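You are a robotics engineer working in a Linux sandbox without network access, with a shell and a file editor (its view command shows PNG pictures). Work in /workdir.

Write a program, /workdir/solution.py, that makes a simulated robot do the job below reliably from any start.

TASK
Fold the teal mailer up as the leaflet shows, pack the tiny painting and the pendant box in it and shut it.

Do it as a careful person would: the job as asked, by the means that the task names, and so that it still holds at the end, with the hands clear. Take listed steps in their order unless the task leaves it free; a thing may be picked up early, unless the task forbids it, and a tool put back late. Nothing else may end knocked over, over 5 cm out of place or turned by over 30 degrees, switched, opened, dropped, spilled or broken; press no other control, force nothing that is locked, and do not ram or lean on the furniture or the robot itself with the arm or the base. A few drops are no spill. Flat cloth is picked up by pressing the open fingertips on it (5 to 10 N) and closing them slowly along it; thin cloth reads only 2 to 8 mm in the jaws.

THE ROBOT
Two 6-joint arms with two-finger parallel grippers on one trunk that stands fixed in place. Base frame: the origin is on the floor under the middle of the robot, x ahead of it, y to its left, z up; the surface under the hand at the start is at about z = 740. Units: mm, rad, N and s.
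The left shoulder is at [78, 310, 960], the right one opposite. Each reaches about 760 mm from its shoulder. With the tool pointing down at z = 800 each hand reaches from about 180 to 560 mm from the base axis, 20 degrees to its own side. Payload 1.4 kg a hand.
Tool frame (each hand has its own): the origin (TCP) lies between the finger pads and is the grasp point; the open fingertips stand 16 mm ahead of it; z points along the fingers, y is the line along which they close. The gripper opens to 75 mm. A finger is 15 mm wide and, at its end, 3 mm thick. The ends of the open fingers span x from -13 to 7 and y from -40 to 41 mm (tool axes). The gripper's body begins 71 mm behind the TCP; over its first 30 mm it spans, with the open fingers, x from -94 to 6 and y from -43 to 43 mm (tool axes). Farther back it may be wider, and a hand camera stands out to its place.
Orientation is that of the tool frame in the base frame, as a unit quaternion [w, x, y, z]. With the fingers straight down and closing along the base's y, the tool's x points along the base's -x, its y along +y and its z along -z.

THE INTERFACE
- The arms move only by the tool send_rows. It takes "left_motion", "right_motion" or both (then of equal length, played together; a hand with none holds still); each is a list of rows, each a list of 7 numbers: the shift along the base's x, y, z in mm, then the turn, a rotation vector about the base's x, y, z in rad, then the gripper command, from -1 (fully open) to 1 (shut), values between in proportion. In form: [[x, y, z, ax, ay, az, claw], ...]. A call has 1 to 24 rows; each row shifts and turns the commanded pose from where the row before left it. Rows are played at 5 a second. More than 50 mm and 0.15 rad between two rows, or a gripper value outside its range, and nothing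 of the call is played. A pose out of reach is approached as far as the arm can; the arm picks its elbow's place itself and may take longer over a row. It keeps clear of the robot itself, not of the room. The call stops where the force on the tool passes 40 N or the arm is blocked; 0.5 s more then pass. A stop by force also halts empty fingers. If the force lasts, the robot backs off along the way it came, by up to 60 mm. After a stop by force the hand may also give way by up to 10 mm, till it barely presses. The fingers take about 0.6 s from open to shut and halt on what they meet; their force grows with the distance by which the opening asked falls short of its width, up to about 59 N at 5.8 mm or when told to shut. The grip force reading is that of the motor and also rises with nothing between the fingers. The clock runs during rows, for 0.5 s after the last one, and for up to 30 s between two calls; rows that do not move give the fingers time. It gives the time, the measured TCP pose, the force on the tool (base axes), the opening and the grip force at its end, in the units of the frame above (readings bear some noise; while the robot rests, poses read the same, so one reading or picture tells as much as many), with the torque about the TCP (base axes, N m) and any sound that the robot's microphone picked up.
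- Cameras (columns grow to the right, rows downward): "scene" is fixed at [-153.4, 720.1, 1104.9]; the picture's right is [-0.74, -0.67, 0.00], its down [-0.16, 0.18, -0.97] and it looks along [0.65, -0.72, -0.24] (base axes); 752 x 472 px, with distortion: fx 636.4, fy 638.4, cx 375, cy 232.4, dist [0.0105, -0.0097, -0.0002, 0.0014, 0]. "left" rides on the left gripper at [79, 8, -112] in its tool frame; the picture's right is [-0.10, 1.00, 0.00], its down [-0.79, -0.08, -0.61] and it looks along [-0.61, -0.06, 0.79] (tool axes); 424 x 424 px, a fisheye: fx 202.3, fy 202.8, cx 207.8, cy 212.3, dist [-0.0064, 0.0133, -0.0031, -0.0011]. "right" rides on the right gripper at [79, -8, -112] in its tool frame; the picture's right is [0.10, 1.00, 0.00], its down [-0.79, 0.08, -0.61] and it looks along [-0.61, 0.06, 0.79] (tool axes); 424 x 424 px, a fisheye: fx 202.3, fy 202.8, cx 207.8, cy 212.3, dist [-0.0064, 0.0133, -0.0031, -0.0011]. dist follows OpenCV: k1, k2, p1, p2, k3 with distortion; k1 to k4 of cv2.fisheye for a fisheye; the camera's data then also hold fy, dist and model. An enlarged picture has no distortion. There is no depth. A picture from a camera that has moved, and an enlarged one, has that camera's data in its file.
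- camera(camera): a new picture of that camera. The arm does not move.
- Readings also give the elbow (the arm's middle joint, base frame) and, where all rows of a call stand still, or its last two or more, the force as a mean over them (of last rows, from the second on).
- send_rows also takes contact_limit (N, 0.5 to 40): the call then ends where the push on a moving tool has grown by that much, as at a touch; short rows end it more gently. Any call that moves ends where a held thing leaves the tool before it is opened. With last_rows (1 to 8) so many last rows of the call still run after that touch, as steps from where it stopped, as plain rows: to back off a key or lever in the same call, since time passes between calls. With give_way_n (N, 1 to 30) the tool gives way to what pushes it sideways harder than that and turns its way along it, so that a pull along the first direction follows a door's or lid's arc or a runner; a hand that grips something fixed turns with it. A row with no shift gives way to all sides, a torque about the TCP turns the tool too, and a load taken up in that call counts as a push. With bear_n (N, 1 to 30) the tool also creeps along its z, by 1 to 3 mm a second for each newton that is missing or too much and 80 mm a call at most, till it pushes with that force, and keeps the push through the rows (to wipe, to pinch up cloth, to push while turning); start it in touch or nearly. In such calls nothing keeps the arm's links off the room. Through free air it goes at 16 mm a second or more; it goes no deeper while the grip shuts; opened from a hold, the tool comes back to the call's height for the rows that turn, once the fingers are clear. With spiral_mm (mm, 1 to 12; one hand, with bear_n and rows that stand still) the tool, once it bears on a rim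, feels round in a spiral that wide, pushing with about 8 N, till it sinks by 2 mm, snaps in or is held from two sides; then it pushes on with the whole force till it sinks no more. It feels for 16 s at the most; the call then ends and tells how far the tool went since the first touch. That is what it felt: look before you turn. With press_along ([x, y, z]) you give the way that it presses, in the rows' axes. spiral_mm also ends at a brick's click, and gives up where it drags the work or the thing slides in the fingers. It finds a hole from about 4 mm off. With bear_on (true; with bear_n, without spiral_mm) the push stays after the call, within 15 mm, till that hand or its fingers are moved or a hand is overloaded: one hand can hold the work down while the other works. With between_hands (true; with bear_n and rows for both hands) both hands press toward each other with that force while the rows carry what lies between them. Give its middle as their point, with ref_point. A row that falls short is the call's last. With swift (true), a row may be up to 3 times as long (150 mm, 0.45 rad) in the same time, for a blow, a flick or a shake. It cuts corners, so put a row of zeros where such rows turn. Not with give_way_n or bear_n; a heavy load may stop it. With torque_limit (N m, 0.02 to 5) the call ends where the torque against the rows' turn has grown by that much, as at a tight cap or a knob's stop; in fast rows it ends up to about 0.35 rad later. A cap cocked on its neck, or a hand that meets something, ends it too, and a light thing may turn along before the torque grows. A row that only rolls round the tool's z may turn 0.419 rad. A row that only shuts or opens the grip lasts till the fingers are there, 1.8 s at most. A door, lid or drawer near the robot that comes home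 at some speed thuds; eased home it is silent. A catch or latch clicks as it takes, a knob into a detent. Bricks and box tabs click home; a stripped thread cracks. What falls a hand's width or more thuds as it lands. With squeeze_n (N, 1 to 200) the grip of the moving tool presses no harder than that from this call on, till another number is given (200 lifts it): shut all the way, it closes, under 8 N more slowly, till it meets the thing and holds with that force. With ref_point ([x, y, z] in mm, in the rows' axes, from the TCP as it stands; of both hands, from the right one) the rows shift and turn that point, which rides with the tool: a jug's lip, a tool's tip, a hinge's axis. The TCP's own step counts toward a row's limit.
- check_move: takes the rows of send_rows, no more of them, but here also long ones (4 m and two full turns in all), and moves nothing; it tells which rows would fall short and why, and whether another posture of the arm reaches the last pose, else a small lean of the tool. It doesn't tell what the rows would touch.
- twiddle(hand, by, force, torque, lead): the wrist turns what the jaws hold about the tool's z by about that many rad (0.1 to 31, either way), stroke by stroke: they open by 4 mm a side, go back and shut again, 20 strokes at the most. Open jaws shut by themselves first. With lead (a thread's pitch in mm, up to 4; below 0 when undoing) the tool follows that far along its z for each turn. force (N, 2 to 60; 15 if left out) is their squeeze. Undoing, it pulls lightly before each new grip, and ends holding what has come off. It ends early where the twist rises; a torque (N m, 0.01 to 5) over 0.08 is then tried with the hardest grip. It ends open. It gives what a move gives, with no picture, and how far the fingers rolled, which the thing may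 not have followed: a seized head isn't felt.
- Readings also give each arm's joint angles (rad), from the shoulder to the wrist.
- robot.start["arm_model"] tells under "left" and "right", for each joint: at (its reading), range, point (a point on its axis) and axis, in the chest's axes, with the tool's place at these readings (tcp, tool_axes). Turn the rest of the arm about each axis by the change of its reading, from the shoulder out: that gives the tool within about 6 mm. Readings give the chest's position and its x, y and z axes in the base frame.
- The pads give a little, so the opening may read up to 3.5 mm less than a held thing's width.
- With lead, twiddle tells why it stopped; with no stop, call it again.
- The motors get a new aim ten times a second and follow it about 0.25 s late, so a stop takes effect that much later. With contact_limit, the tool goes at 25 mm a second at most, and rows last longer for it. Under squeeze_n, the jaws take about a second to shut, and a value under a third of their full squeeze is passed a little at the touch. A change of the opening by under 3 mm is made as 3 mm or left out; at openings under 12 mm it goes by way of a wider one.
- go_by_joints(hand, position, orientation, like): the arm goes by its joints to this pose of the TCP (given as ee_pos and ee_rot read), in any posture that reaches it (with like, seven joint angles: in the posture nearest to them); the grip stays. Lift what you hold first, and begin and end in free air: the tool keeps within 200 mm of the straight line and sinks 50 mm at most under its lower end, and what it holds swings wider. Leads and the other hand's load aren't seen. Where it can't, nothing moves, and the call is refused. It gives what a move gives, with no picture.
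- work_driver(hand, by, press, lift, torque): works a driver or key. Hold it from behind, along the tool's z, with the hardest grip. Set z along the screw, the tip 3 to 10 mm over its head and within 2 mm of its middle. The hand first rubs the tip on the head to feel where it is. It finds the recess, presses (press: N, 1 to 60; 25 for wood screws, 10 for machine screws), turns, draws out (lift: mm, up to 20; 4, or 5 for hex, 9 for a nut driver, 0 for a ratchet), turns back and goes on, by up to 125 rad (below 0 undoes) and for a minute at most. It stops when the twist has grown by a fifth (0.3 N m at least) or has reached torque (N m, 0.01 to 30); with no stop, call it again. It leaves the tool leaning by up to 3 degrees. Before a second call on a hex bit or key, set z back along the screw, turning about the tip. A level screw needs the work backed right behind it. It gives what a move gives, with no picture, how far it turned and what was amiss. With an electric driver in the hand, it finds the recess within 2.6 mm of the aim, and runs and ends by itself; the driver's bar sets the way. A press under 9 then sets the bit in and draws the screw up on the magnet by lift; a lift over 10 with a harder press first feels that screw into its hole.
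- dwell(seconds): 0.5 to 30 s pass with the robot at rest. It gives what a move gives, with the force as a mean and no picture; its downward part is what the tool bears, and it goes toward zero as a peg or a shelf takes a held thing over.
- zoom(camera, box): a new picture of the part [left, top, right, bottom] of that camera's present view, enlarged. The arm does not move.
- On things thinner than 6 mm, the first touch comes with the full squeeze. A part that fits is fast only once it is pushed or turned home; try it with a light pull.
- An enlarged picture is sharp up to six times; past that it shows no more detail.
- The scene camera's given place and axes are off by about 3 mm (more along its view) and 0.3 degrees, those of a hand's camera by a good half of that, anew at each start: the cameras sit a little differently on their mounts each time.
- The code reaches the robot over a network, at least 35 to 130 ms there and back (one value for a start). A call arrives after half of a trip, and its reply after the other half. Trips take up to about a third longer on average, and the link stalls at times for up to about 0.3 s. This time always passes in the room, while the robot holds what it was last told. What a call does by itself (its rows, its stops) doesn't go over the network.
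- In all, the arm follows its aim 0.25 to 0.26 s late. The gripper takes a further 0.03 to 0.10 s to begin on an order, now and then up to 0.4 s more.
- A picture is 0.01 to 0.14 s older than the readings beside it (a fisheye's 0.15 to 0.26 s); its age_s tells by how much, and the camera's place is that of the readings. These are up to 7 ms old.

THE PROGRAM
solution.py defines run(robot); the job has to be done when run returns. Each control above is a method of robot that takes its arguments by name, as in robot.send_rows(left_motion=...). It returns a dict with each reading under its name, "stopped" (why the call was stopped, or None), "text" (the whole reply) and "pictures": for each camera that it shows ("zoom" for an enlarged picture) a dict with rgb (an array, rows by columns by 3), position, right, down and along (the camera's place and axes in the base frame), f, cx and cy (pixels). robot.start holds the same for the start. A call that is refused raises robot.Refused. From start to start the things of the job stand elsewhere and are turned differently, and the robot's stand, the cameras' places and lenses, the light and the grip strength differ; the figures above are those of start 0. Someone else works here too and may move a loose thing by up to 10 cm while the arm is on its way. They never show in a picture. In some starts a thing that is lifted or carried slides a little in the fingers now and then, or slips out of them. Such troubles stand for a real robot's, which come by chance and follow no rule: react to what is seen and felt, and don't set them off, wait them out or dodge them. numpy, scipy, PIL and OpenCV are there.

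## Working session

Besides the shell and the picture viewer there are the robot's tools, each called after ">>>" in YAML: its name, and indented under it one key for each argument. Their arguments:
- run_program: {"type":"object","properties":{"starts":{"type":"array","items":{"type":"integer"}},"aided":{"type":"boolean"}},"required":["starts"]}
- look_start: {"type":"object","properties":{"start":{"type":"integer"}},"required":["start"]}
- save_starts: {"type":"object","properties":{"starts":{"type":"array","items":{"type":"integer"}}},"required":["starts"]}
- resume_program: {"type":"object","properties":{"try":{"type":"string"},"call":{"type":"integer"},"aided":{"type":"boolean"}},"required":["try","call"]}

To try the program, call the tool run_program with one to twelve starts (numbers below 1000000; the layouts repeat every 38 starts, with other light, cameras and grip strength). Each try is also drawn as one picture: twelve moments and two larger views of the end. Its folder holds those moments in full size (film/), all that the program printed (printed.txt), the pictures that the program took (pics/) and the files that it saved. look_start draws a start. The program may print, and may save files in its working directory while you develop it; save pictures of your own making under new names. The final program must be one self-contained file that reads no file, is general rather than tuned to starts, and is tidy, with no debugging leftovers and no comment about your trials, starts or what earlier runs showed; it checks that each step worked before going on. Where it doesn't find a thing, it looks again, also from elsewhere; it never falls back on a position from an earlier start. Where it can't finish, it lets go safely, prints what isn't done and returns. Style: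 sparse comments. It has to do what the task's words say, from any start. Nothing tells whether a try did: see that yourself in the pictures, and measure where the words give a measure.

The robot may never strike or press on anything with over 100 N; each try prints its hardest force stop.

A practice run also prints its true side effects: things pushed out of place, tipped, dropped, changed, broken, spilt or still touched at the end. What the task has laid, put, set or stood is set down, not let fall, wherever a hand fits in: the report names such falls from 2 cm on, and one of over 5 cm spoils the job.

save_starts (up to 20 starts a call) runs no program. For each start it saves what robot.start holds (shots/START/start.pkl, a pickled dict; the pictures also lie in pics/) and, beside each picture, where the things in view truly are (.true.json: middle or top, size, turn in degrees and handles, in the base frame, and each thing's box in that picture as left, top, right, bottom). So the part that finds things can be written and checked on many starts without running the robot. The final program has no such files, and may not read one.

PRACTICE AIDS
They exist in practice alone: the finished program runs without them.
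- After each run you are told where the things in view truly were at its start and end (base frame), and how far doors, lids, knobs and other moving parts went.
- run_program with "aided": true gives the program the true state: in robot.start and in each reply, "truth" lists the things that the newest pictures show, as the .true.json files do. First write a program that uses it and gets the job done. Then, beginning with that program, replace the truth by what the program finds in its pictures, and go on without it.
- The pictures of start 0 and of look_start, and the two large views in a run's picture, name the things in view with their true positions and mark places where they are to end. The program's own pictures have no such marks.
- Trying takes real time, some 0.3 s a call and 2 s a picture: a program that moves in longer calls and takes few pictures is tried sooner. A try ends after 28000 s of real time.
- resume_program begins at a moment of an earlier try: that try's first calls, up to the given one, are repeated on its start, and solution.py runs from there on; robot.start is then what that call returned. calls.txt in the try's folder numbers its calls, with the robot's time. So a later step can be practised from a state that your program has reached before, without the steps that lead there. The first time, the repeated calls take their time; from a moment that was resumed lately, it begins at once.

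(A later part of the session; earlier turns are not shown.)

```bash
cd /workdir && cat parts/10_base.py parts/20_mailer.py
```

```text
"""Fold the teal mailer, pack the painting and the pendant box in it, and shut it.

Units are mm, N, s and degrees; joint angles are in rad.
"""
from collections import namedtuple

import cv2
import numpy as np
from scipy import ndimage
from scipy.optimize import least_squares

TABLE = 740.0
X, Y, Z = np.eye(3)
NONE = np.zeros(3)


class Trouble(Exception):
    """A step did not come out as planned."""


# ---------------------------------------------------------------- geometry

def vec(*values):
    return np.array(values, float)


def norm(v):
    return float(np.linalg.norm(v))


def unit(v):
    return v / norm(v)


def sin(degrees):
    return np.sin(np.radians(degrees))


def cos(degrees):
    return np.cos(np.radians(degrees))


def wrap(degrees, period=360):
    return (degrees + period / 2) % period - period / 2


def heading(degrees):
    return vec(cos(degrees), sin(degrees), 0)


def bearing(v):
    return np.degrees(np.arctan2(v[1], v[0]))


def matrix(rotation_vector):
    return cv2.Rodrigues(np.asarray(rotation_vector, float))[0]


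def rotvec(R):
    return cv2.Rodrigues(R)[0].ravel()


def turn(axis, degrees):
    return matrix(np.radians(degrees) * axis)


def ramp(start, end, step):
    """Even steps from start to end, both included."""
    return np.linspace(start, end, int(np.ceil(abs(end - start) / step)) + 1)


# ---------------------------------------------------------------- arms
# The hand's place is the point midway between its fingertips. Its "horn" is the bulge of
# the gripper along the tool's -x; the camera sits on the opposite side.

JOINT_RANGE = np.array([[-2.583, 3.019], [-1.536, 2.059], [0.035, 3.054],
                        [-1.536, 1.536], [0.035, 3.107], [-2.059, 2.059]])
JOINT_STIFFNESS = vec(80, 80, 80, 10, 10, 10) * 1000
JOINT_FRICTION, LOAD_FRICTION = np.radians([0.43, 0.16, 0.15, 0.51, 0.62, 0.59]), 0.13
JOINT_SAG = np.radians([0, 0, -0.2, 0, 0, 0])
BACKLASH = np.radians([0.12, 0.07, 0.02, 0.07, 0.1, 0.12])
# An arm's errors: joint offsets, the hand's tilt, the wrist's shift and its gradient, the camera's seat.
USUAL_ERROR = np.r_[np.radians([0, 0.2, 0.25, 0.55, 0, 0, 0, -0.8, 0]), 1, 1.3, 2.7,
                    1.5, -0.9, -4.6, 0, 1, 1.2, 2.2, 0.9, 1.5, 1.2, 0, -1.2, 0, 0, 0]
ERROR_SPREAD = np.r_[np.radians([0.2, 0.2, 0.2, 1.5, 1.5, 1.5, 0.2, 0.4, 0.05]), 5.4, 3.8, 1,
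                     [0.75] * 9, [1.7] * 3, [0.0035] * 3]
UPPER_ARM, FOREARM = 264.0, np.hypot(245, 60)
WRIST_TO_TIP = vec(44, 0, 182.3)
TIP_AHEAD = 16.0
FULL_WIDTH = 75.0
DOWN = np.diag([-1.0, 1, -1])
TOOL_BALLS = np.array([[0, 0, -8, 10], [-15, 0, -45, 32], [-20, 35, -100, 32], [-20, -35, -100, 32],
                       [-68, 35, -100, 32], [-68, -35, -100, 32], [-44, 0, -145, 40], [79, 0, -128, 22]])

Pose = namedtuple('Pose', 'p R width force', defaults=(0.0, NONE))


def tool(horn, azimuth=0, lean=0):
    """Fingers down with the horn toward `horn`, then the wrist leant toward `azimuth`."""
    return turn(heading(azimuth + 90), lean) @ turn(Z, horn) @ DOWN


def tool_along(fingers, horn):
    z, x = unit(fingers), -unit(horn)
    return np.stack([x, np.cross(z, x), z], 1)


def arm_base(side):
    return vec(60, 300 * side, 960)


def links(side, q):
    """Shoulder, elbow, forearm's end, wrist, fingertips and the tool's orientation."""
    R = matrix(-side * q[0] * Z)
    shoulder = arm_base(side) + 20 * R[:, 0]
    R = R @ matrix(q[1] * Y)
    elbow = shoulder + UPPER_ARM * R[:, 2]
    R = R @ matrix((q[2] - np.pi / 2) * Y)
    end = elbow + R @ vec(245, 0, 60)
    R = R @ matrix((q[3] - np.pi / 2) * Y)
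    wrist = end - 74 * R[:, 2]
    R = R @ matrix(side * (q[4] - np.pi / 2) * X) @ matrix(side * q[5] * Z) @ DOWN
    return shoulder, elbow, end, wrist, wrist + R @ WRIST_TO_TIP, R


def forward(side, q):
    return links(side, q)[-2:]


def inverse(side, p, R):
    """Joint angles for a pose and their least margin to a limit, negative if out of reach."""
    wrist = p - R @ WRIST_TO_TIP - arm_base(side)
    swing = np.arctan2(wrist[1], wrist[0])
    M = matrix(-swing * Z) @ R @ DOWN
    roll, pitch = -np.arcsin(np.clip(M[1, 2], -1, 1)), np.arctan2(M[0, 2], M[2, 2])
    N = (matrix(pitch * Y) @ matrix(roll * X)).T @ M
    out = np.hypot(wrist[0], wrist[1]) - 20 + 74 * np.sin(pitch)
    up = wrist[2] + 74 * np.cos(pitch)
    span = np.hypot(out, up)
    bend = np.arccos(np.clip((span ** 2 - UPPER_ARM ** 2 - FOREARM ** 2) / (2 * UPPER_ARM * FOREARM), -1, 1))
    q2 = np.arctan2(out, up) - np.arctan2(FOREARM * np.sin(bend), UPPER_ARM + FOREARM * np.cos(bend))
    q3 = bend + np.arctan2(60, 245)
    q = vec(-side * swing, q2, q3, pitch + np.pi - q2 - q3, np.pi / 2 + side * roll,
            side * np.arctan2(N[1, 0], N[0, 0]))
    return q, min(np.min(q - JOINT_RANGE[:, 0]), np.min(JOINT_RANGE[:, 1] - q), (UPPER_ARM + FOREARM - span) / 100)


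def torques(side, q, force):
    """The joint torques that carry the arm, and those that push the fingertips with a force."""
    def work(q):
        _, elbow, end, wrist, p, R = links(side, q)
        return vec((3.8 * elbow + 27.3 * end + 3.1 * wrist + 667 * R[:, 2])[2], force @ p)

    return (np.array([work(q + d) for d in 1e-5 * np.eye(6)]) - work(q)).T / 1e-5


def arm_balls(side, q):
    """Centres and radii of balls that cover the hand and forearm."""
    _, elbow, end, wrist, p, R = links(side, q)
    arm = [wrist, end, (2 * end + elbow) / 3, (end + 2 * elbow) / 3, elbow]
    return np.vstack([p + TOOL_BALLS[:, :3] @ R.T, arm]), np.r_[TOOL_BALLS[:, 3], [42] * 5]


def platform_gap(centres, radii):
    return np.min(np.linalg.norm(centres - np.clip(centres, (-85, -440, 815), (158, 440, 860)), axis=1) - radii)


def clearance(side, q):
    """The gap between the arm and the table or the robot's own platform."""
    centres, radii = arm_balls(side, q)
    return min(np.min(centres[:, 2] - TABLE - radii), platform_gap(centres, radii))


def read_joints(reading, name):
    return np.delete(np.array(reading[name + '_joint angles'], float), 2)


def read_pose(reading, name):
    w, *axis = reading[name + '_ee_rot']
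    R = matrix(2 * np.arctan2(norm(axis), w) * unit(vec(*axis)))
    return np.array(reading[name + '_ee_pos']) + TIP_AHEAD * R[:, 2], R


def blend(a, b, t):
    R = matrix(t * rotvec(b.R @ a.R.T)) @ a.R
    return Pose(a.p + t * (b.p - a.p), R, a.width + t * (b.width - a.width), a.force + t * (b.force - a.force))


class Arm:
    """Turns true hand poses into commands that allow for the arm's errors, friction and softness."""

    def __init__(self, name, reading):
        self.name, self.side = name, 1 if name == 'left' else -1
        self.error = USUAL_ERROR
        self.read(reading)
        self.width = self.opening
        self.rest()
        self.sent = read_pose(reading, name)

    def read(self, reading):
        self.q = read_joints(reading, self.name)
        self.opening = reading[self.name + '_gripper_width']

    def rest(self):
        self.aim, self.command, self.way, self.force = self.q, self.q, np.zeros(6), NONE

    def distortion(self):
        """The hand's tilt, and the matrix and shift that take the wrist to where it truly is."""
        mirror = vec(1, self.side, 1)
        gradient = self.error[12:21].reshape(3, 3) / 200
        shift = mirror * (self.error[9:12] - gradient @ vec(300, 200, 1000))
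        return matrix(self.error[6:9] * mirror * self.side), np.eye(3) + gradient * np.outer(mirror, mirror), shift

    def place(self, q):
        tilt, stretch, shift = self.distortion()
        *_, wrist, _, R = links(self.side, q + self.error[:6])
        return stretch @ wrist + shift + tilt @ R @ WRIST_TO_TIP, tilt @ R

    def joints(self, pose):
        tilt, stretch, shift = self.distortion()
        wrist, R = np.linalg.solve(stretch, pose.p - pose.R @ WRIST_TO_TIP - shift), tilt.T @ pose.R
        q, margin = inverse(self.side, wrist + R @ WRIST_TO_TIP, R)
        return q - self.error[:6], margin

    def reach(self, pose):
        return self.joints(pose)[1]

    def link_angles(self):
        return self.q - BACKLASH * self.way

    def pose(self):
        return Pose(*self.place(self.link_angles()), self.opening)

    def goal(self):
        return Pose(*self.place(self.aim), self.width, self.force)

    def steer(self, pose):
        """Take a pose as the next aim and give the joint command that leads there."""
        aim = self.joints(pose)[0]
        self.way = np.clip(self.way + (aim - self.aim) / np.radians(0.12), -1, 1)
        self.aim, self.width, self.force = aim, pose.width, pose.force
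        weight, push = torques(self.side, aim, pose.force) / JOINT_STIFFNESS
        friction = JOINT_FRICTION + LOAD_FRICTION * np.abs(weight + push)
        command = aim + JOINT_SAG + push + self.way * (friction + BACKLASH)
        self.command = np.clip(command, JOINT_RANGE[:, 0] + 0.005, JOINT_RANGE[:, 1] - 0.005)
        return self.command, pose.width

    def trim(self):
        """In free air, take up the drift between the robot's commanded place and the sum of the rows."""
        miss = links(self.side, self.link_angles())[3] - links(self.side, self.aim)[3]
        self.sent = self.sent[0] + 0.2 * miss + 0.6 * (miss - np.clip(miss, -4, 4)), self.sent[1]

    def row(self, command, width):
        (p0, R0), (p, R) = self.sent, forward(self.side, command)
        self.sent = p, R
        shift = p - p0 - TIP_AHEAD * (R[:, 2] - R0[:, 2])
        return np.r_[shift, rotvec(R @ R0.T), np.clip(1 - 2 * width / FULL_WIDTH, -1, 1)]


class Body:
    """Both arms, moved together."""

    def __init__(self, robot):
        self.robot = robot
        self.left, self.right = self.arms = [Arm(name, robot.start) for name in ('left', 'right')]
        self.clicks = 0

    def note(self, reply):
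        for arm in self.arms:
            arm.read(reply)
        self.clicks += str(reply.get('heard', '')).count('click')

    def wait(self, seconds):
        self.note(self.robot.dwell(seconds=seconds))

    def send(self, commands, **options):
        """Play joint commands. Gives the number of the one at which the call was stopped, if it was."""
        rows, source = {arm: [] for arm in commands}, []
        for i, step in enumerate(zip(*commands.values())):
            step = [arm.row(*command) for arm, command in zip(commands, step)]
            parts = 1 + int(max(max(norm(row[:3]) / 49, norm(row[3:6]) / 0.148) for row in step))
            source += [i] * parts
            for arm, row in zip(commands, step):
                rows[arm] += [[*(row[:6] / parts).tolist(), float(row[6])]] * parts
        for first in range(0, len(source), 24):
            motions = {arm.name + '_motion': rows[arm][first:first + 24] for arm in rows}
            reply = self.robot.send_rows(**motions, **options)
            self.note(reply)
            for arm in commands:
                if arm.name + ' hand out of reach' in reply['text'] and first + 24 >= len(source):
                    arm.sent = forward(arm.side, arm.q + arm.command - arm.aim)
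            stopped = reply['stopped'] or 'would meet' in reply['text'] and 'the arms are in each other\'s way'
            if stopped:
                for arm in self.arms:
                    arm.sent = forward(arm.side, arm.q)
                if 'left the tool' not in stopped:
                    for arm in self.arms:
                        arm.rest()
                    raise Trouble(stopped.split(';')[0])
                return source[min(first + int(stopped.split()[3]) - 1, len(source) - 1)]
        return None

    def play(self, paths, **options):
        """Play one pose a row for each arm."""
        for arm, path in paths.items():
            if min(arm.reach(pose) for pose in path) < 0:
                raise Trouble(f'the {arm.name} hand cannot reach')
        count = max(len(path) for path in paths.values())
        commands = {arm: [arm.steer(pose) for pose in path + path[-1:] * (count - len(path))]
                    for arm, path in paths.items()}
        for _ in range(4):
            stop = self.send(commands, **options)
            if stop is None:
                return
            # A stop for a slipping grip drops the commands of both arms: take them up again.
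            commands = {arm: commands[arm][stop:] if arm in commands else [(arm.command, arm.width)] * (count - stop)
                        for arm in self.arms}
            count -= stop
        raise Trouble('the grip keeps slipping')

    def move(self, keys, step=25, rows=1, **options):
        """Straight moves through each arm's poses, with at least `rows` rows to each."""
        paths = {arm: [arm.goal()] for arm in keys}
        for i in range(max(len(poses) for poses in keys.values())):
            legs = {arm: (paths[arm][-1], poses[min(i, len(poses) - 1)]) for arm, poses in keys.items()}
            length = max(max(norm(b.p - a.p) / step, norm(rotvec(b.R @ a.R.T)) / 0.1) for a, b in legs.values())
            count = max(rows, int(np.ceil(length)))
            for arm, (a, b) in legs.items():
                paths[arm] += [blend(a, b, (k + 1) / count) for k in range(count)]
        self.play({arm: path[1:] for arm, path in paths.items()}, **options)

    def swing(self, goals, step=35, **options):
        """Free moves by the joints, arched where the hand would otherwise sag below its ends."""
        paths = {}
        for arm, goal in goals.items():
            q0, (q1, margin) = arm.aim, arm.joints(goal)
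            if margin < 0:
                raise Trouble(f'the {arm.name} hand cannot reach')
            poses = [arm.place(q0 + t * (q1 - q0)) for t in np.linspace(0, 1, 9)]
            length = max(max(norm(b[0] - a[0]) / step, norm(rotvec(b[1] @ a[1].T)) / 0.13)
                         for a, b in zip(poses, poses[1:]))
            times = np.linspace(0, 1, 3 + int(8 * length))[1:]
            wanted = min(clearance(arm.side, q0), clearance(arm.side, q1), 50) - 5
            for arch in np.arange(0, 0.5, 0.04):
                path = [q0 + t * (q1 - q0) - 4 * t * (1 - t) * arch * vec(0, 1, 0, 0, 0, 0) for t in times]
                if min(clearance(arm.side, q) for q in path) > wanted:
                    break
            paths[arm] = [Pose(*arm.place(q), goal.width) for q in path]
        self.play(paths, **options)
        for arm in goals:
            arm.trim()


# ---------------------------------------------------------------- the mailer
# Its frame lies under the middle of its base: x toward a side wall (sign +1 or -1), y toward the lid.

CARD = 3.0
Panel = namedtuple('Panel', 'parent hinge outward outline')


def arc(x, y, radius, start, end):
    return [(x + radius * cos(a), y + radius * sin(a)) for a in np.linspace(start, end, 6)]


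def symmetric(half):
    return half + [(-x, y) for x, y in half[::-1] if x]


def make_panels():
    panels = {
        'base': Panel(None, NONE, NONE, symmetric([(88.3, -54), (88.3, 54)])),
        'front': Panel('base', -54 * Y, -Y, symmetric(arc(0, -113, 10.5, 90, 0) + [(85.5, -113), (85.5, -54)])),
        'back': Panel('base', 54 * Y, Y, symmetric([(85.5, 54), (85.5, 113)])),
        'lid': Panel('back', 113 * Y, Y, symmetric([(77.5, 113), (77.5, 217.5)])),
        'tuck': Panel('lid', 217.5 * Y, Y, symmetric([(71.7, 217.5)] + arc(49.2, 248, 22.5, 0, 90)))}
    ear = [(85, 57.3), (131.7, 57.3), (134.7, 60.5), (134.7, 95.2), (110, 109.3), (85, 111)]
    end = [(154, 50.8), (211.5, 47.8), (211.5, 40), (213.8, 38), (213.8, 19), (211.5, 17)]
    wing = [(77, 114.5), (86, 117.8), (96.7, 124.3), (108.5, 134.8), (118.4, 147.6), (126.6, 161.5),
            (126.6, 194), (77, 211.6)]
    for s in (1, -1):
        for name, parent, hinge, outline in [
                ('front ear', 'front', 85, [(x, -y) for x, y in ear]),
                ('back ear', 'back', 85, ear),
                ('outer', 'base', 88.3, [(88.3, -55), (147.3, -55), (147.3, 55), (88.3, 55)]),
                ('top', ('outer', s), 147.3, [(147.3, -51), (154, -51), (154, 51), (147.3, 51)]),
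                ('inner', ('top', s), 154, end + [(x, -y) for x, y in end[::-1]]),
                ('wing', 'lid', 77, wing)]:
            panels[name, s] = Panel(parent, s * hinge * X, s * X, [(s * x, y) for x, y in outline])
    return panels


PANELS = make_panels()


class Mailer:
    """The mailer's place and the angles of its creases, by name."""

    def __init__(self, values=()):
        self.values = dict.fromkeys(['x', 'y', 'yaw', *PANELS], 0.0)
        self.values.update(values)

    def __getitem__(self, name):
        return self.values[name]

    def but(self, changes):
        return Mailer({**self.values, **changes})

    @property
    def origin(self):
        return vec(self['x'], self['y'], TABLE)

    @property
    def axes(self):
        return turn(Z, self['yaw'])

    @property
    def middle(self):
        """The middle of the flat blank."""
        return self.origin + self.axes @ (65 * Y)

    def frames(self):
        """For each panel, the motion that takes it from the flat blank to the room."""
        frames = {'base': (self.axes, self.origin)}
        for name, panel in PANELS.items():
            if panel.parent:
                R0, t0 = frames[panel.parent]
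                R = turn(vec(panel.outward[1], -panel.outward[0], 0), self[name])
                hinge = panel.hinge + CARD / 2 * Z
                frames[name] = R0 @ R, R0 @ (hinge - R @ hinge) + t0
        return frames

    def spot(self, name, x, y, gap=0.0):
        R, t = self.frames()[name]
        return R @ vec(x, y, CARD / 2 - gap) + t


def rim_points(outline, spacing):
    """Points round an outline, anticlockwise, and its outward normals there."""
    corners = np.array(outline, float)
    if cv2.contourArea(corners.astype(np.float32), True) < 0:
        corners = corners[::-1]
    points, normals = [], []
    for a, b in zip(corners, np.roll(corners, -1, 0)):
        count = int(norm(b - a) / spacing) + 1
        along = unit(b - a)
        points += [(*(a + (b - a) * k / count), 0) for k in range(count)]
        normals += [(along[1], -along[0], 0)] * count
    return np.array(points), np.array(normals)


RIMS = {name: rim_points(panel.outline, 4) for name, panel in PANELS.items()}
ROUGH_RIMS = {name: rim_points(panel.outline, 30) for name, panel in PANELS.items()}


def carried_by(hinge, name):
    return name is not None and (name == hinge or carried_by(hinge, PANELS[name].parent))
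```

```bash
cd /workdir && cat parts/30_vision.py parts/35_table.py parts/40_eyes.py
```

```text
# ---------------------------------------------------------------- pictures

def camera_pose(picture):
    u, _, vt = np.linalg.svd(np.stack([picture['right'], picture['down'], picture['along']], 1))
    return np.array(picture['position'], float), u @ vt


def nudged(p, R, change):
    """A pose shifted and turned (rad) in the room's axes."""
    return p + change[:3], matrix(change[3:]) @ R


class View:
    """A picture, sorted into teal card, table and neither, with its camera."""

    def __init__(self, picture, origin, axes):
        self.origin, self.axes = origin, axes
        self.focal = vec(picture['f'], picture.get('fy', picture['f']))
        self.centre = vec(picture['cx'], picture['cy'])
        self.fisheye = picture.get('model') == 'fisheye'
        self.distortion = picture.get('dist')
        self.rgb = cv2.GaussianBlur(np.asarray(picture['rgb'], np.float32), (0, 0), 0.7)
        red, green, blue = self.rgb.transpose(2, 0, 1)
        self.signal = np.maximum(np.minimum(green, 0.65 * green + 0.35 * blue) - 0.85 * red, 0)
        self.teal = np.clip((self.signal / (green + 10) - 0.2) / 0.12, 0, 1)
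        warm = (np.minimum(red - blue, 2.5 * (green - blue)) / (red + 10) - 0.12) / 0.08
        self.table = np.clip(warm, 0, 1) * np.clip((red - 45) / 45, 0, 1) * (red > 0.95 * green)
        self.evidence = cv2.resize(self.teal - self.table, None, fx=0.5, fy=0.5, interpolation=cv2.INTER_AREA)

    def project(self, points):
        x, y, z = np.moveaxis((points - self.origin) @ self.axes, -1, 0)
        if self.fisheye:
            r = np.hypot(x, y) + 1e-9
            angle = np.minimum(np.arctan2(r, z), 1.7)
            scale = angle * np.polyval([*self.distortion[::-1], 1], angle ** 2) / r
            return np.stack([x * scale, y * scale], -1) * self.focal + self.centre
        x, y = x / np.maximum(z, 1), y / np.maximum(z, 1)
        if self.distortion is not None:
            k1, k2, p1, p2, k3 = self.distortion
            r2 = np.minimum(x * x + y * y, 2)
            scale = np.polyval([k3, k2, k1, 1], r2)
            x, y = (x * scale + 2 * p1 * x * y + p2 * (r2 + 2 * x * x),
                    y * scale + 2 * p2 * x * y + p1 * (r2 + 2 * y * y))
        return np.stack([x, y], -1) * self.focal + self.centre

    def pixel_size(self, point):
        return norm(point - self.origin) / self.focal[0]


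def sample(image, pixels):
    pixels = pixels.astype(np.float32)
    return cv2.remap(image, pixels[..., 0], pixels[..., 1], cv2.INTER_LINEAR)


def fill(shape, polygons):
    mask = np.zeros(shape, np.uint8)
    for polygon in polygons:
        cv2.fillPoly(mask, [np.rint(np.clip(polygon, -2000, 2000) * 8).astype(np.int32)], 1, shift=3)
    return mask


def faces(view, frames, rims):
    """The rim of each panel's face that is turned to the camera."""
    found = []
    for name, (R, t) in frames.items():
        level = CARD if (view.origin - t) @ R[:, 2] > CARD / 2 else 0
        found.append(rims[name][0] @ R.T + (t + level * R[:, 2]))
    return np.concatenate(found), np.cumsum([len(points) for points in found])[:-1]


def silhouette(view, frames):
    points, cuts = faces(view, frames, ROUGH_RIMS)
    return fill(view.evidence.shape, np.split(view.project(points) / 2 - 0.25, cuts))


def agreement(views, mailer):
    """The teal area that this mailer would cover in the views, less the table that it would hide."""
    frames = mailer.frames()
    return sum(cv2.sumElems(view.evidence * silhouette(view, frames))[0] * view.weight for view in views)


def search(score, values, steps, rounds):
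    """Pattern search for the best score, with the steps halved after each round."""
    best = score(values)
    for scale in 0.5 ** np.arange(rounds):
        for _ in range(8):
            before = best
            for step in np.diag(steps * scale):
                for trial in (values + step, values - step):
                    result = score(trial)
                    if result > best:
                        values, best = trial, result
                        break
            if best == before:
                break
    return best, values


def climb(views, mailer, steps, rounds=4):
    """The best agreement that the named values can give, and the mailer that gives it."""
    best, values = search(lambda values: agreement(views, mailer.but(dict(zip(steps, values)))),
                          vec(*(mailer[name] for name in steps)), vec(*steps.values()), rounds)
    return best, mailer.but(dict(zip(steps, values)))


def teal_edges(view, pixels, normals, radius):
    """How far along each normal the teal ends, and where such an end was seen at all."""
    along = np.arange(-radius - 3, radius + 8.01, 0.5)
    line = pixels[:, None] + along[:, None] * normals[:, None]
    teal, signal, table = (sample(image, line) for image in (view.teal, view.signal, view.table))
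    count = len(along) - 22

    def mean(values, *shifts):
        return sum(values[:, shift:shift + count] for shift in shifts) / len(shifts)

    inside, offsets = mean(signal, 0, 1, 2), along[6:6 + count]
    seen = ((mean(teal, 0, 1, 2) > 0.7) & (mean(teal, 11, 12, 13) < 0.3)
            & (np.maximum(mean(table, 12, 14), mean(table, 20, 22)) > 0.3))
    score = seen * (mean(signal, 4) - mean(signal, 8)) / (inside + 3) * (1 - 0.4 * np.abs(offsets) / radius)
    best, each = score.argmax(1), np.arange(len(pixels))
    profile = signal[each[:, None], best[:, None] + np.arange(2, 11)] / (inside[each, best, None] + 1e-6)
    return offsets[best] - 2.25 + 0.5 * np.clip(profile, 0, 1.1).sum(1), score[each, best] > 0.2


def outline_errors(view, frames, radius):
    """Points on the mailer's silhouette, their panels, their pixels per mm of shift, and their errors."""
    points, cuts = faces(view, frames, RIMS)
    outward = np.concatenate([RIMS[name][1] @ R.T for name, (R, _) in frames.items()])
    tangent = np.concatenate([np.cross(Z, RIMS[name][1]) @ R.T for name, (R, _) in frames.items()])
    panel = np.searchsorted(cuts, np.arange(len(points)), 'right')
    pixels = view.project(points)
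    mask = fill(view.teal.shape, np.split(pixels, cuts)).astype(np.float32)
    normals = (view.project(points + tangent) - pixels)[:, ::-1] * (1, -1)
    normals /= np.linalg.norm(normals, axis=1, keepdims=True) + 1e-9
    normals *= np.sign(np.sum((view.project(points + outward) - pixels) * normals, 1))[:, None]
    probe = sample(mask, pixels[:, None] + vec(-3, 2.5, 5)[:, None] * normals[:, None])
    keep = (probe[:, 0] > 0.9) & (probe[:, 1:].sum(1) < 0.1)
    points, panel, pixels, normals = points[keep], panel[keep], pixels[keep], normals[keep]
    if not keep.any():
        return points, panel, points, np.zeros(0)
    errors, seen = teal_edges(view, pixels, normals, radius)
    gradient = np.stack([np.sum((view.project(points + d) - pixels) * normals, 1) for d in (X, Y, Z)], 1)
    return points[seen], panel[seen], gradient[seen], errors[seen]


def align(views, mailer, spread, camera_spread, radii=(12, 8, 5, 4, 3, 3)):
    """Fit the mailer's outline to the teal edges, letting the named values and the cameras give.

    Gives the mailer, the cameras' changes, the covariance of both, and the edge points that agree.
    """
    names, start = list(spread), mailer
    homes = [(view.origin, view.axes) for view in views]
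    prior = 1 / np.r_[list(spread.values()), np.tile(np.repeat(camera_spread, 3), len(views))] ** 2
    change = np.zeros(len(prior))
    for radius in radii:
        frames = mailer.frames()
        H, g, agreeing = np.diag(prior), -prior * change, 0
        for i, view in enumerate(views):
            points, panel, gradient, errors = outline_errors(view, frames, radius)
            J = np.zeros((len(points), len(prior)))
            for k, name in enumerate(names):
                if name in ('x', 'y'):
                    J[:, k] = gradient[:, 'xy'.index(name)]
                    continue
                name = 'base' if name == 'yaw' else name
                (R, t), hinge = frames[name], PANELS[name]
                axis = Z if name == 'base' else R @ np.cross(hinge.outward, Z)
                moved = np.array([carried_by(name, other) for other in frames])[panel]
                lever = points - R @ (hinge.hinge + CARD / 2 * Z) - t
                J[:, k] = moved * np.radians(np.cross(lever, gradient) @ axis)
            first = len(names) + 6 * i
            J[:, first:first + 6] = -np.hstack([gradient, np.cross(points - view.origin, gradient)])
            weights = 1 / (1 + (4 * errors / radius) ** 2) / 2.0 ** 2
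            H += J.T @ (J * weights[:, None])
            g += J.T @ (weights * errors)
            agreeing += np.sum(np.abs(errors) < 1.2)
        change += np.linalg.solve(H, g)
        mailer = start.but({name: start[name] + d for name, d in zip(names, change)})
        shifts = change[len(names):].reshape(-1, 6)
        for view, home, shift in zip(views, homes, shifts):
            view.origin, view.axes = nudged(*home, shift)
    for view, home in zip(views, homes):
        view.origin, view.axes = home
    return mailer, shifts, np.linalg.inv(H), agreeing


def fit_mailer(views, guess, creases):
    _, mailer = climb(views, guess, {'x': 8, 'y': 8, 'yaw': 4, **dict.fromkeys(creases, 10)}, 3)
    spread = {'x': 20, 'y': 20, 'yaw': 10, **{name: 12 if name in creases else 1.5 for name in PANELS if name != 'base'}}
    return align(views, mailer, spread, (1.0, 0.003), (8, 5, 4, 3, 3))[0]


# ---------------------------------------------------------------- the table and the goods

CELL = 4.0
GRID = np.stack(np.meshgrid(np.arange(80, 860, CELL), np.arange(-640, 640, CELL), TABLE, indexing='ij'), -1)[:, :, 0]
GOODS = {'painting': vec(76, 51, 17), 'pendant box': vec(70, 48, 18)}
Item = namedtuple('Item', 'name p yaw')


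def cells(points):
    """Column and row in GRID."""
    return (points[..., 1::-1] - GRID[0, 0, 1::-1]) / CELL


def footprint(mailer):
    return fill(GRID.shape[:2], [cells(ROUGH_RIMS[name][0] @ R.T + t) for name, (R, t) in mailer.frames().items()])


def distance_to(mask):
    return ndimage.distance_transform_edt(mask == 0) * CELL


def tints(rgb):
    """Brightness, blueness and greenness."""
    red, green, blue = np.moveaxis(np.log(rgb + 8), -1, 0)
    return np.stack([np.maximum(red, blue), blue - red, green - (red + blue) / 2], -1)


def mosaic(views, height):
    """The tints of a level plane seen from above, relative to the bare table; NaN where only the robot shows."""
    layers = []
    for view in views:
        pixels = view.project(GRID + height * Z)
        layer, bare = tints(sample(view.rgb, pixels)), sample(view.table, pixels) > 0.9
        bare &= (GRID[..., 0] > 300) & (np.abs(GRID[..., 1]) < 500)
        if bare.sum() > 200:
            layer -= np.median(layer[bare], 0)
            layer[layer[..., 0] < -1.2] = np.nan
            layers.append(layer)
    if not layers:
        raise Trouble('the table does not show')
    return np.ma.median(np.ma.masked_invalid(layers), 0).filled(np.nan)


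def local_table(tint):
    """The bare table's tints round each cell, which change with the light."""
    bare = (np.abs(tint) < (0.6, 0.25, 0.12)).all(-1, keepdims=True)
    local = 0
    for _ in range(2):
        local = (ndimage.gaussian_filter(np.where(bare, tint, 0), (12, 12, 0))
                 / (ndimage.gaussian_filter(bare * 1.0, (12, 12, 0)) + 1e-3))
        bare = bare & (np.abs(tint - local)[..., 1:2] < 0.08)
    return local


def likeness(name, tint):
    """From 1 for the item's colour to -1 for the table's, given tints relative to the table."""
    bright, blue, green = np.moveaxis(np.nan_to_num(tint, nan=-9), -1, 0)
    bare = np.clip((0.13 - np.hypot(blue, 0.7 * green)) / 0.05, 0, 1)
    if name == 'painting':
        own = np.clip((-green - 0.25) / 0.15, 0, 1) * (bright > -1.5)
    else:
        own = np.clip((blue - 0.12) / 0.05, 0, 1) * (np.abs(green) < 0.25) * (bright > -0.5)
    return own - bare * (bright > -1.0)


class Table:
    """The table's near edge, and the distance of each cell from the leaflet."""

    def __init__(self, views, blank):
        tint = mosaic(views, 0)
        profile = np.percentile(np.nan_to_num(tint[:85, np.abs(GRID[0, :, 1]) < 480, 0], nan=-1.2), 60, 1)
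        self.edge = GRID[max(np.flatnonzero(profile[4:] - profile[:-4] > 0.17), default=0), 0, 0]
        odd = np.nan_to_num(np.linalg.norm((tint - local_table(tint))[..., 1:], axis=-1)) > 0.16
        odd &= (distance_to(footprint(blank)) > 10) & (GRID[..., 0] > self.edge + 20) & (np.abs(GRID[..., 1]) < 480)
        labels, count = ndimage.label(ndimage.binary_opening(odd, iterations=2))
        leaflet = np.isin(labels, np.flatnonzero(np.bincount(labels.ravel())[1:] * CELL ** 2 > 15000) + 1)
        leaflet[-1] = True
        self.room = distance_to(leaflet)

    def to_leaflet(self, points):
        return ndimage.map_coordinates(self.room, np.moveaxis(cells(points)[..., ::-1], -1, 0), order=1, mode='nearest')


def corners(item):
    box = np.array([(x, y, z) for z in (0, 1) for x, y in ((-0.5, -0.5), (0.5, -0.5), (0.5, 0.5), (-0.5, 0.5))])
    return item.p + (box * GOODS[item.name]) @ turn(Z, item.yaw).T


def item_evidence(view, name, p):
    """From 1 where the picture is as blue as the item at p to -1 where it is as the table round it, or None."""
    ring = np.array([[radius * heading(a) for a in range(0, 360, 6) for radius in (60, 70, 80)]])
    around, tint = view.project(p + ring), tints(view.rgb)
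    bare = sample(view.table, around) > 0.9
    if bare.mean() < 0.3:
        return None
    bright, blue, green = np.moveaxis(tint - np.median(sample(tint, around)[bare], 0), -1, 0)
    known = (bright > (-1.5 if name == 'painting' else -1.0)) & (green < 0.25)
    top = view.project(p + GOODS[name][2] * Z + 0.3 * ring)
    own = np.median(sample(blue * known, top))
    if own < 0.12:
        return None
    return cv2.resize(np.clip((blue - min(0.6 * own, 0.4)) / 0.06, -1, 1) * known, None, fx=2, fy=2)


def find_item(name, views, allowed):
    """The item's place among the allowed cells, or None."""
    tint = mosaic(views, GOODS[name][2])
    like = likeness(name, tint - local_table(tint))
    score = ndimage.gaussian_filter(like, 3.5) - 0.7 * ndimage.gaussian_filter(np.maximum(like, 0), 14)
    cell = np.unravel_index(np.argmax(np.where(allowed, score, -9)), score.shape)
    p = GRID[cell]
    patches = [(view, item_evidence(view, name, p)) for view in sorted(views, key=lambda view: view.pixel_size(p))[:8]]
    patches = [(view, evidence) for view, evidence in patches if evidence is not None][:4]
    if score[cell] < 0.1 or not patches:
        return None

    def agree(values):
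        points = corners(Item(name, vec(*values[:2], TABLE), values[2]))
        total = 0
        for view, evidence in patches:
            pixels = (2 * view.project(points) + 0.5).astype(np.float32)
            hull = cv2.convexHull(pixels)[:, 0]
            low, high = np.maximum(hull.min(0).astype(int) - 1, 0), np.maximum(hull.max(0).astype(int) + 2, 1)
            patch = evidence[low[1]:high[1], low[0]:high[0]]
            if patch.size:
                # A shaded side may take on the table's tint.
                top, whole = fill(patch.shape, [pixels[4:] - low]), fill(patch.shape, [hull - low])
                total += np.sum(np.where(top, patch, np.maximum(patch, 0.2 * patch)) * whole)
        return total

    fits = [search(agree, vec(*p[:2], yaw), vec(6, 6, 12), 5) for yaw in range(0, 180, 45)]
    x, y, yaw = max(fits, key=lambda fit: fit[0])[1]
    return Item(name, vec(x, y, TABLE), wrap(yaw, 180))


Shot = namedtuple('Shot', 'picture arm q')


class Eyes:
    """The three cameras and what has been learnt about where they truly are."""

    def __init__(self, robot, body):
        self.robot, self.body = robot, body
        pictures = robot.start['pictures']
        self.scene = View(pictures['scene'], *camera_pose(pictures['scene']))
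        self.first_shots = [Shot(pictures['scene'], None, None)]
        self.mounts = {}
        for arm in body.arms:
            (p, R), (origin, axes) = forward(arm.side, arm.q), camera_pose(pictures[arm.name])
            self.mounts[arm] = R.T @ (origin - p), R.T @ axes
            self.first_shots.append(Shot(pictures[arm.name], arm, arm.q))
        self.scene_error = np.zeros(6)

    def hand_shots(self):
        self.body.wait(0.5)
        return [Shot(self.robot.camera(camera=arm.name)['pictures'][arm.name], arm, arm.link_angles())
                for arm in self.body.arms]

    def scene_shot(self, point, size):
        half = size / 2 / self.scene.pixel_size(point) * vec(1, 0.63)
        corner = np.array(self.scene.teal.shape[::-1])
        half *= min(1, *(corner / 2 / half))
        centre = np.clip(self.scene.project(point), half, corner - half)
        box = [int(value) for value in (*(centre - half), *(centre + half))]
        return Shot(self.robot.zoom(camera='scene', box=box)['pictures']['zoom'], None, None)

    def camera(self, shot):
        if shot.arm is None:
            return nudged(*camera_pose(shot.picture), self.scene_error)
        p, R = shot.arm.place(shot.q)
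        origin, axes = nudged(*self.mounts[shot.arm], shot.arm.error[21:])
        return p + R @ origin, R @ axes

    def view(self, shot, point):
        view = View(shot.picture, *self.camera(shot))
        view.weight = (2 * view.pixel_size(point)) ** 2
        return view

    def find_blank(self, shots):
        views = [self.view(shot, vec(420, 0, TABLE)) for shot in shots]
        found = []
        for yaw in range(0, 360, 30):
            x, y, _ = vec(420, -30, 0) - 65 * heading(yaw + 90)
            found.append(climb(views, Mailer({'x': x, 'y': y, 'yaw': yaw}), {'x': 50, 'y': 50, 'yaw': 12}, 2))
        found.sort(key=lambda item: -item[0])
        found = [climb(views, mailer, {'x': 16, 'y': 16, 'yaw': 6}, 3) for _, mailer in found[:4]]
        return max(found, key=lambda item: item[0])[1]

    def calibrate(self, shots, blank):
        """Find the errors of the arms and cameras, and the blank's place, from pictures of the blank.

        Gives the blank and the least number of pictures of one hand that bear the result out.
        """
        arms = self.body.arms
        scale = np.r_[30, 30, 5, np.repeat([3, 0.005], 3), ERROR_SPREAD, ERROR_SPREAD]
        x, start = np.zeros(len(scale)), blank

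        def adopt(x):
            (dx, dy, dyaw), self.scene_error, *errors = np.split(x * scale, [3, 9, 9 + len(ERROR_SPREAD)])
            for arm, error in zip(arms, errors):
                arm.error = USUAL_ERROR + error
            return start.but({'x': start['x'] + dx, 'y': start['y'] + dy, 'yaw': start['yaw'] + dyaw})

        def misfit(x):
            blank = adopt(x)
            base, flat = blank.origin, blank.axes
            rows = []
            for shot, origin, axes, whiten in seen:
                p, R = self.camera(shot)
                rows.append(whiten @ np.r_[p - base - flat @ origin, rotvec(R @ (flat @ axes).T)])
            return np.array(rows)

        for radii in (28, 20, 14, 10, 7, 5, 4, 3), (12, 8, 5, 4, 3, 3), (7, 5, 4, 3, 3):
            blank, seen = adopt(x), []
            for shot in shots:
                view = self.view(shot, blank.origin)
                _, (shift,), covariance, agreeing = align([view], blank, {}, (25, 0.08), radii)
                if agreeing > 60:
                    origin, axes = nudged(view.origin, view.axes, shift)
                    noise = 0.4 * covariance + np.diag(np.repeat([0.5, 0.002], 3) ** 2)
                    whiten = np.linalg.cholesky(np.linalg.inv(noise)).T
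                    seen.append((shot, blank.axes.T @ (origin - blank.origin), blank.axes.T @ axes, whiten))
            if len(seen) < 4:
                return adopt(0 * x), 0
            rows = misfit(x)
            J = np.stack([(misfit(x + d) - rows) / 0.01 for d in 0.01 * np.eye(len(x))], -1)
            x0 = x
            for tolerance in 100, 30, 10, 6, 4, 4, 4:
                weights = 1 / (1 + np.sum((rows + J @ (x - x0)) ** 2, 1) / tolerance ** 2)
                H = np.eye(len(x)) + np.einsum('s,sri,srj->ij', weights, J, J)
                x = np.linalg.solve(H, np.einsum('s,sri,sr->i', weights, J, J @ x0 - rows))
        good = [item[0].arm for item, row in zip(seen, misfit(x)) if norm(row) < 5]
        return adopt(x), min(good.count(arm) for arm in arms)
```

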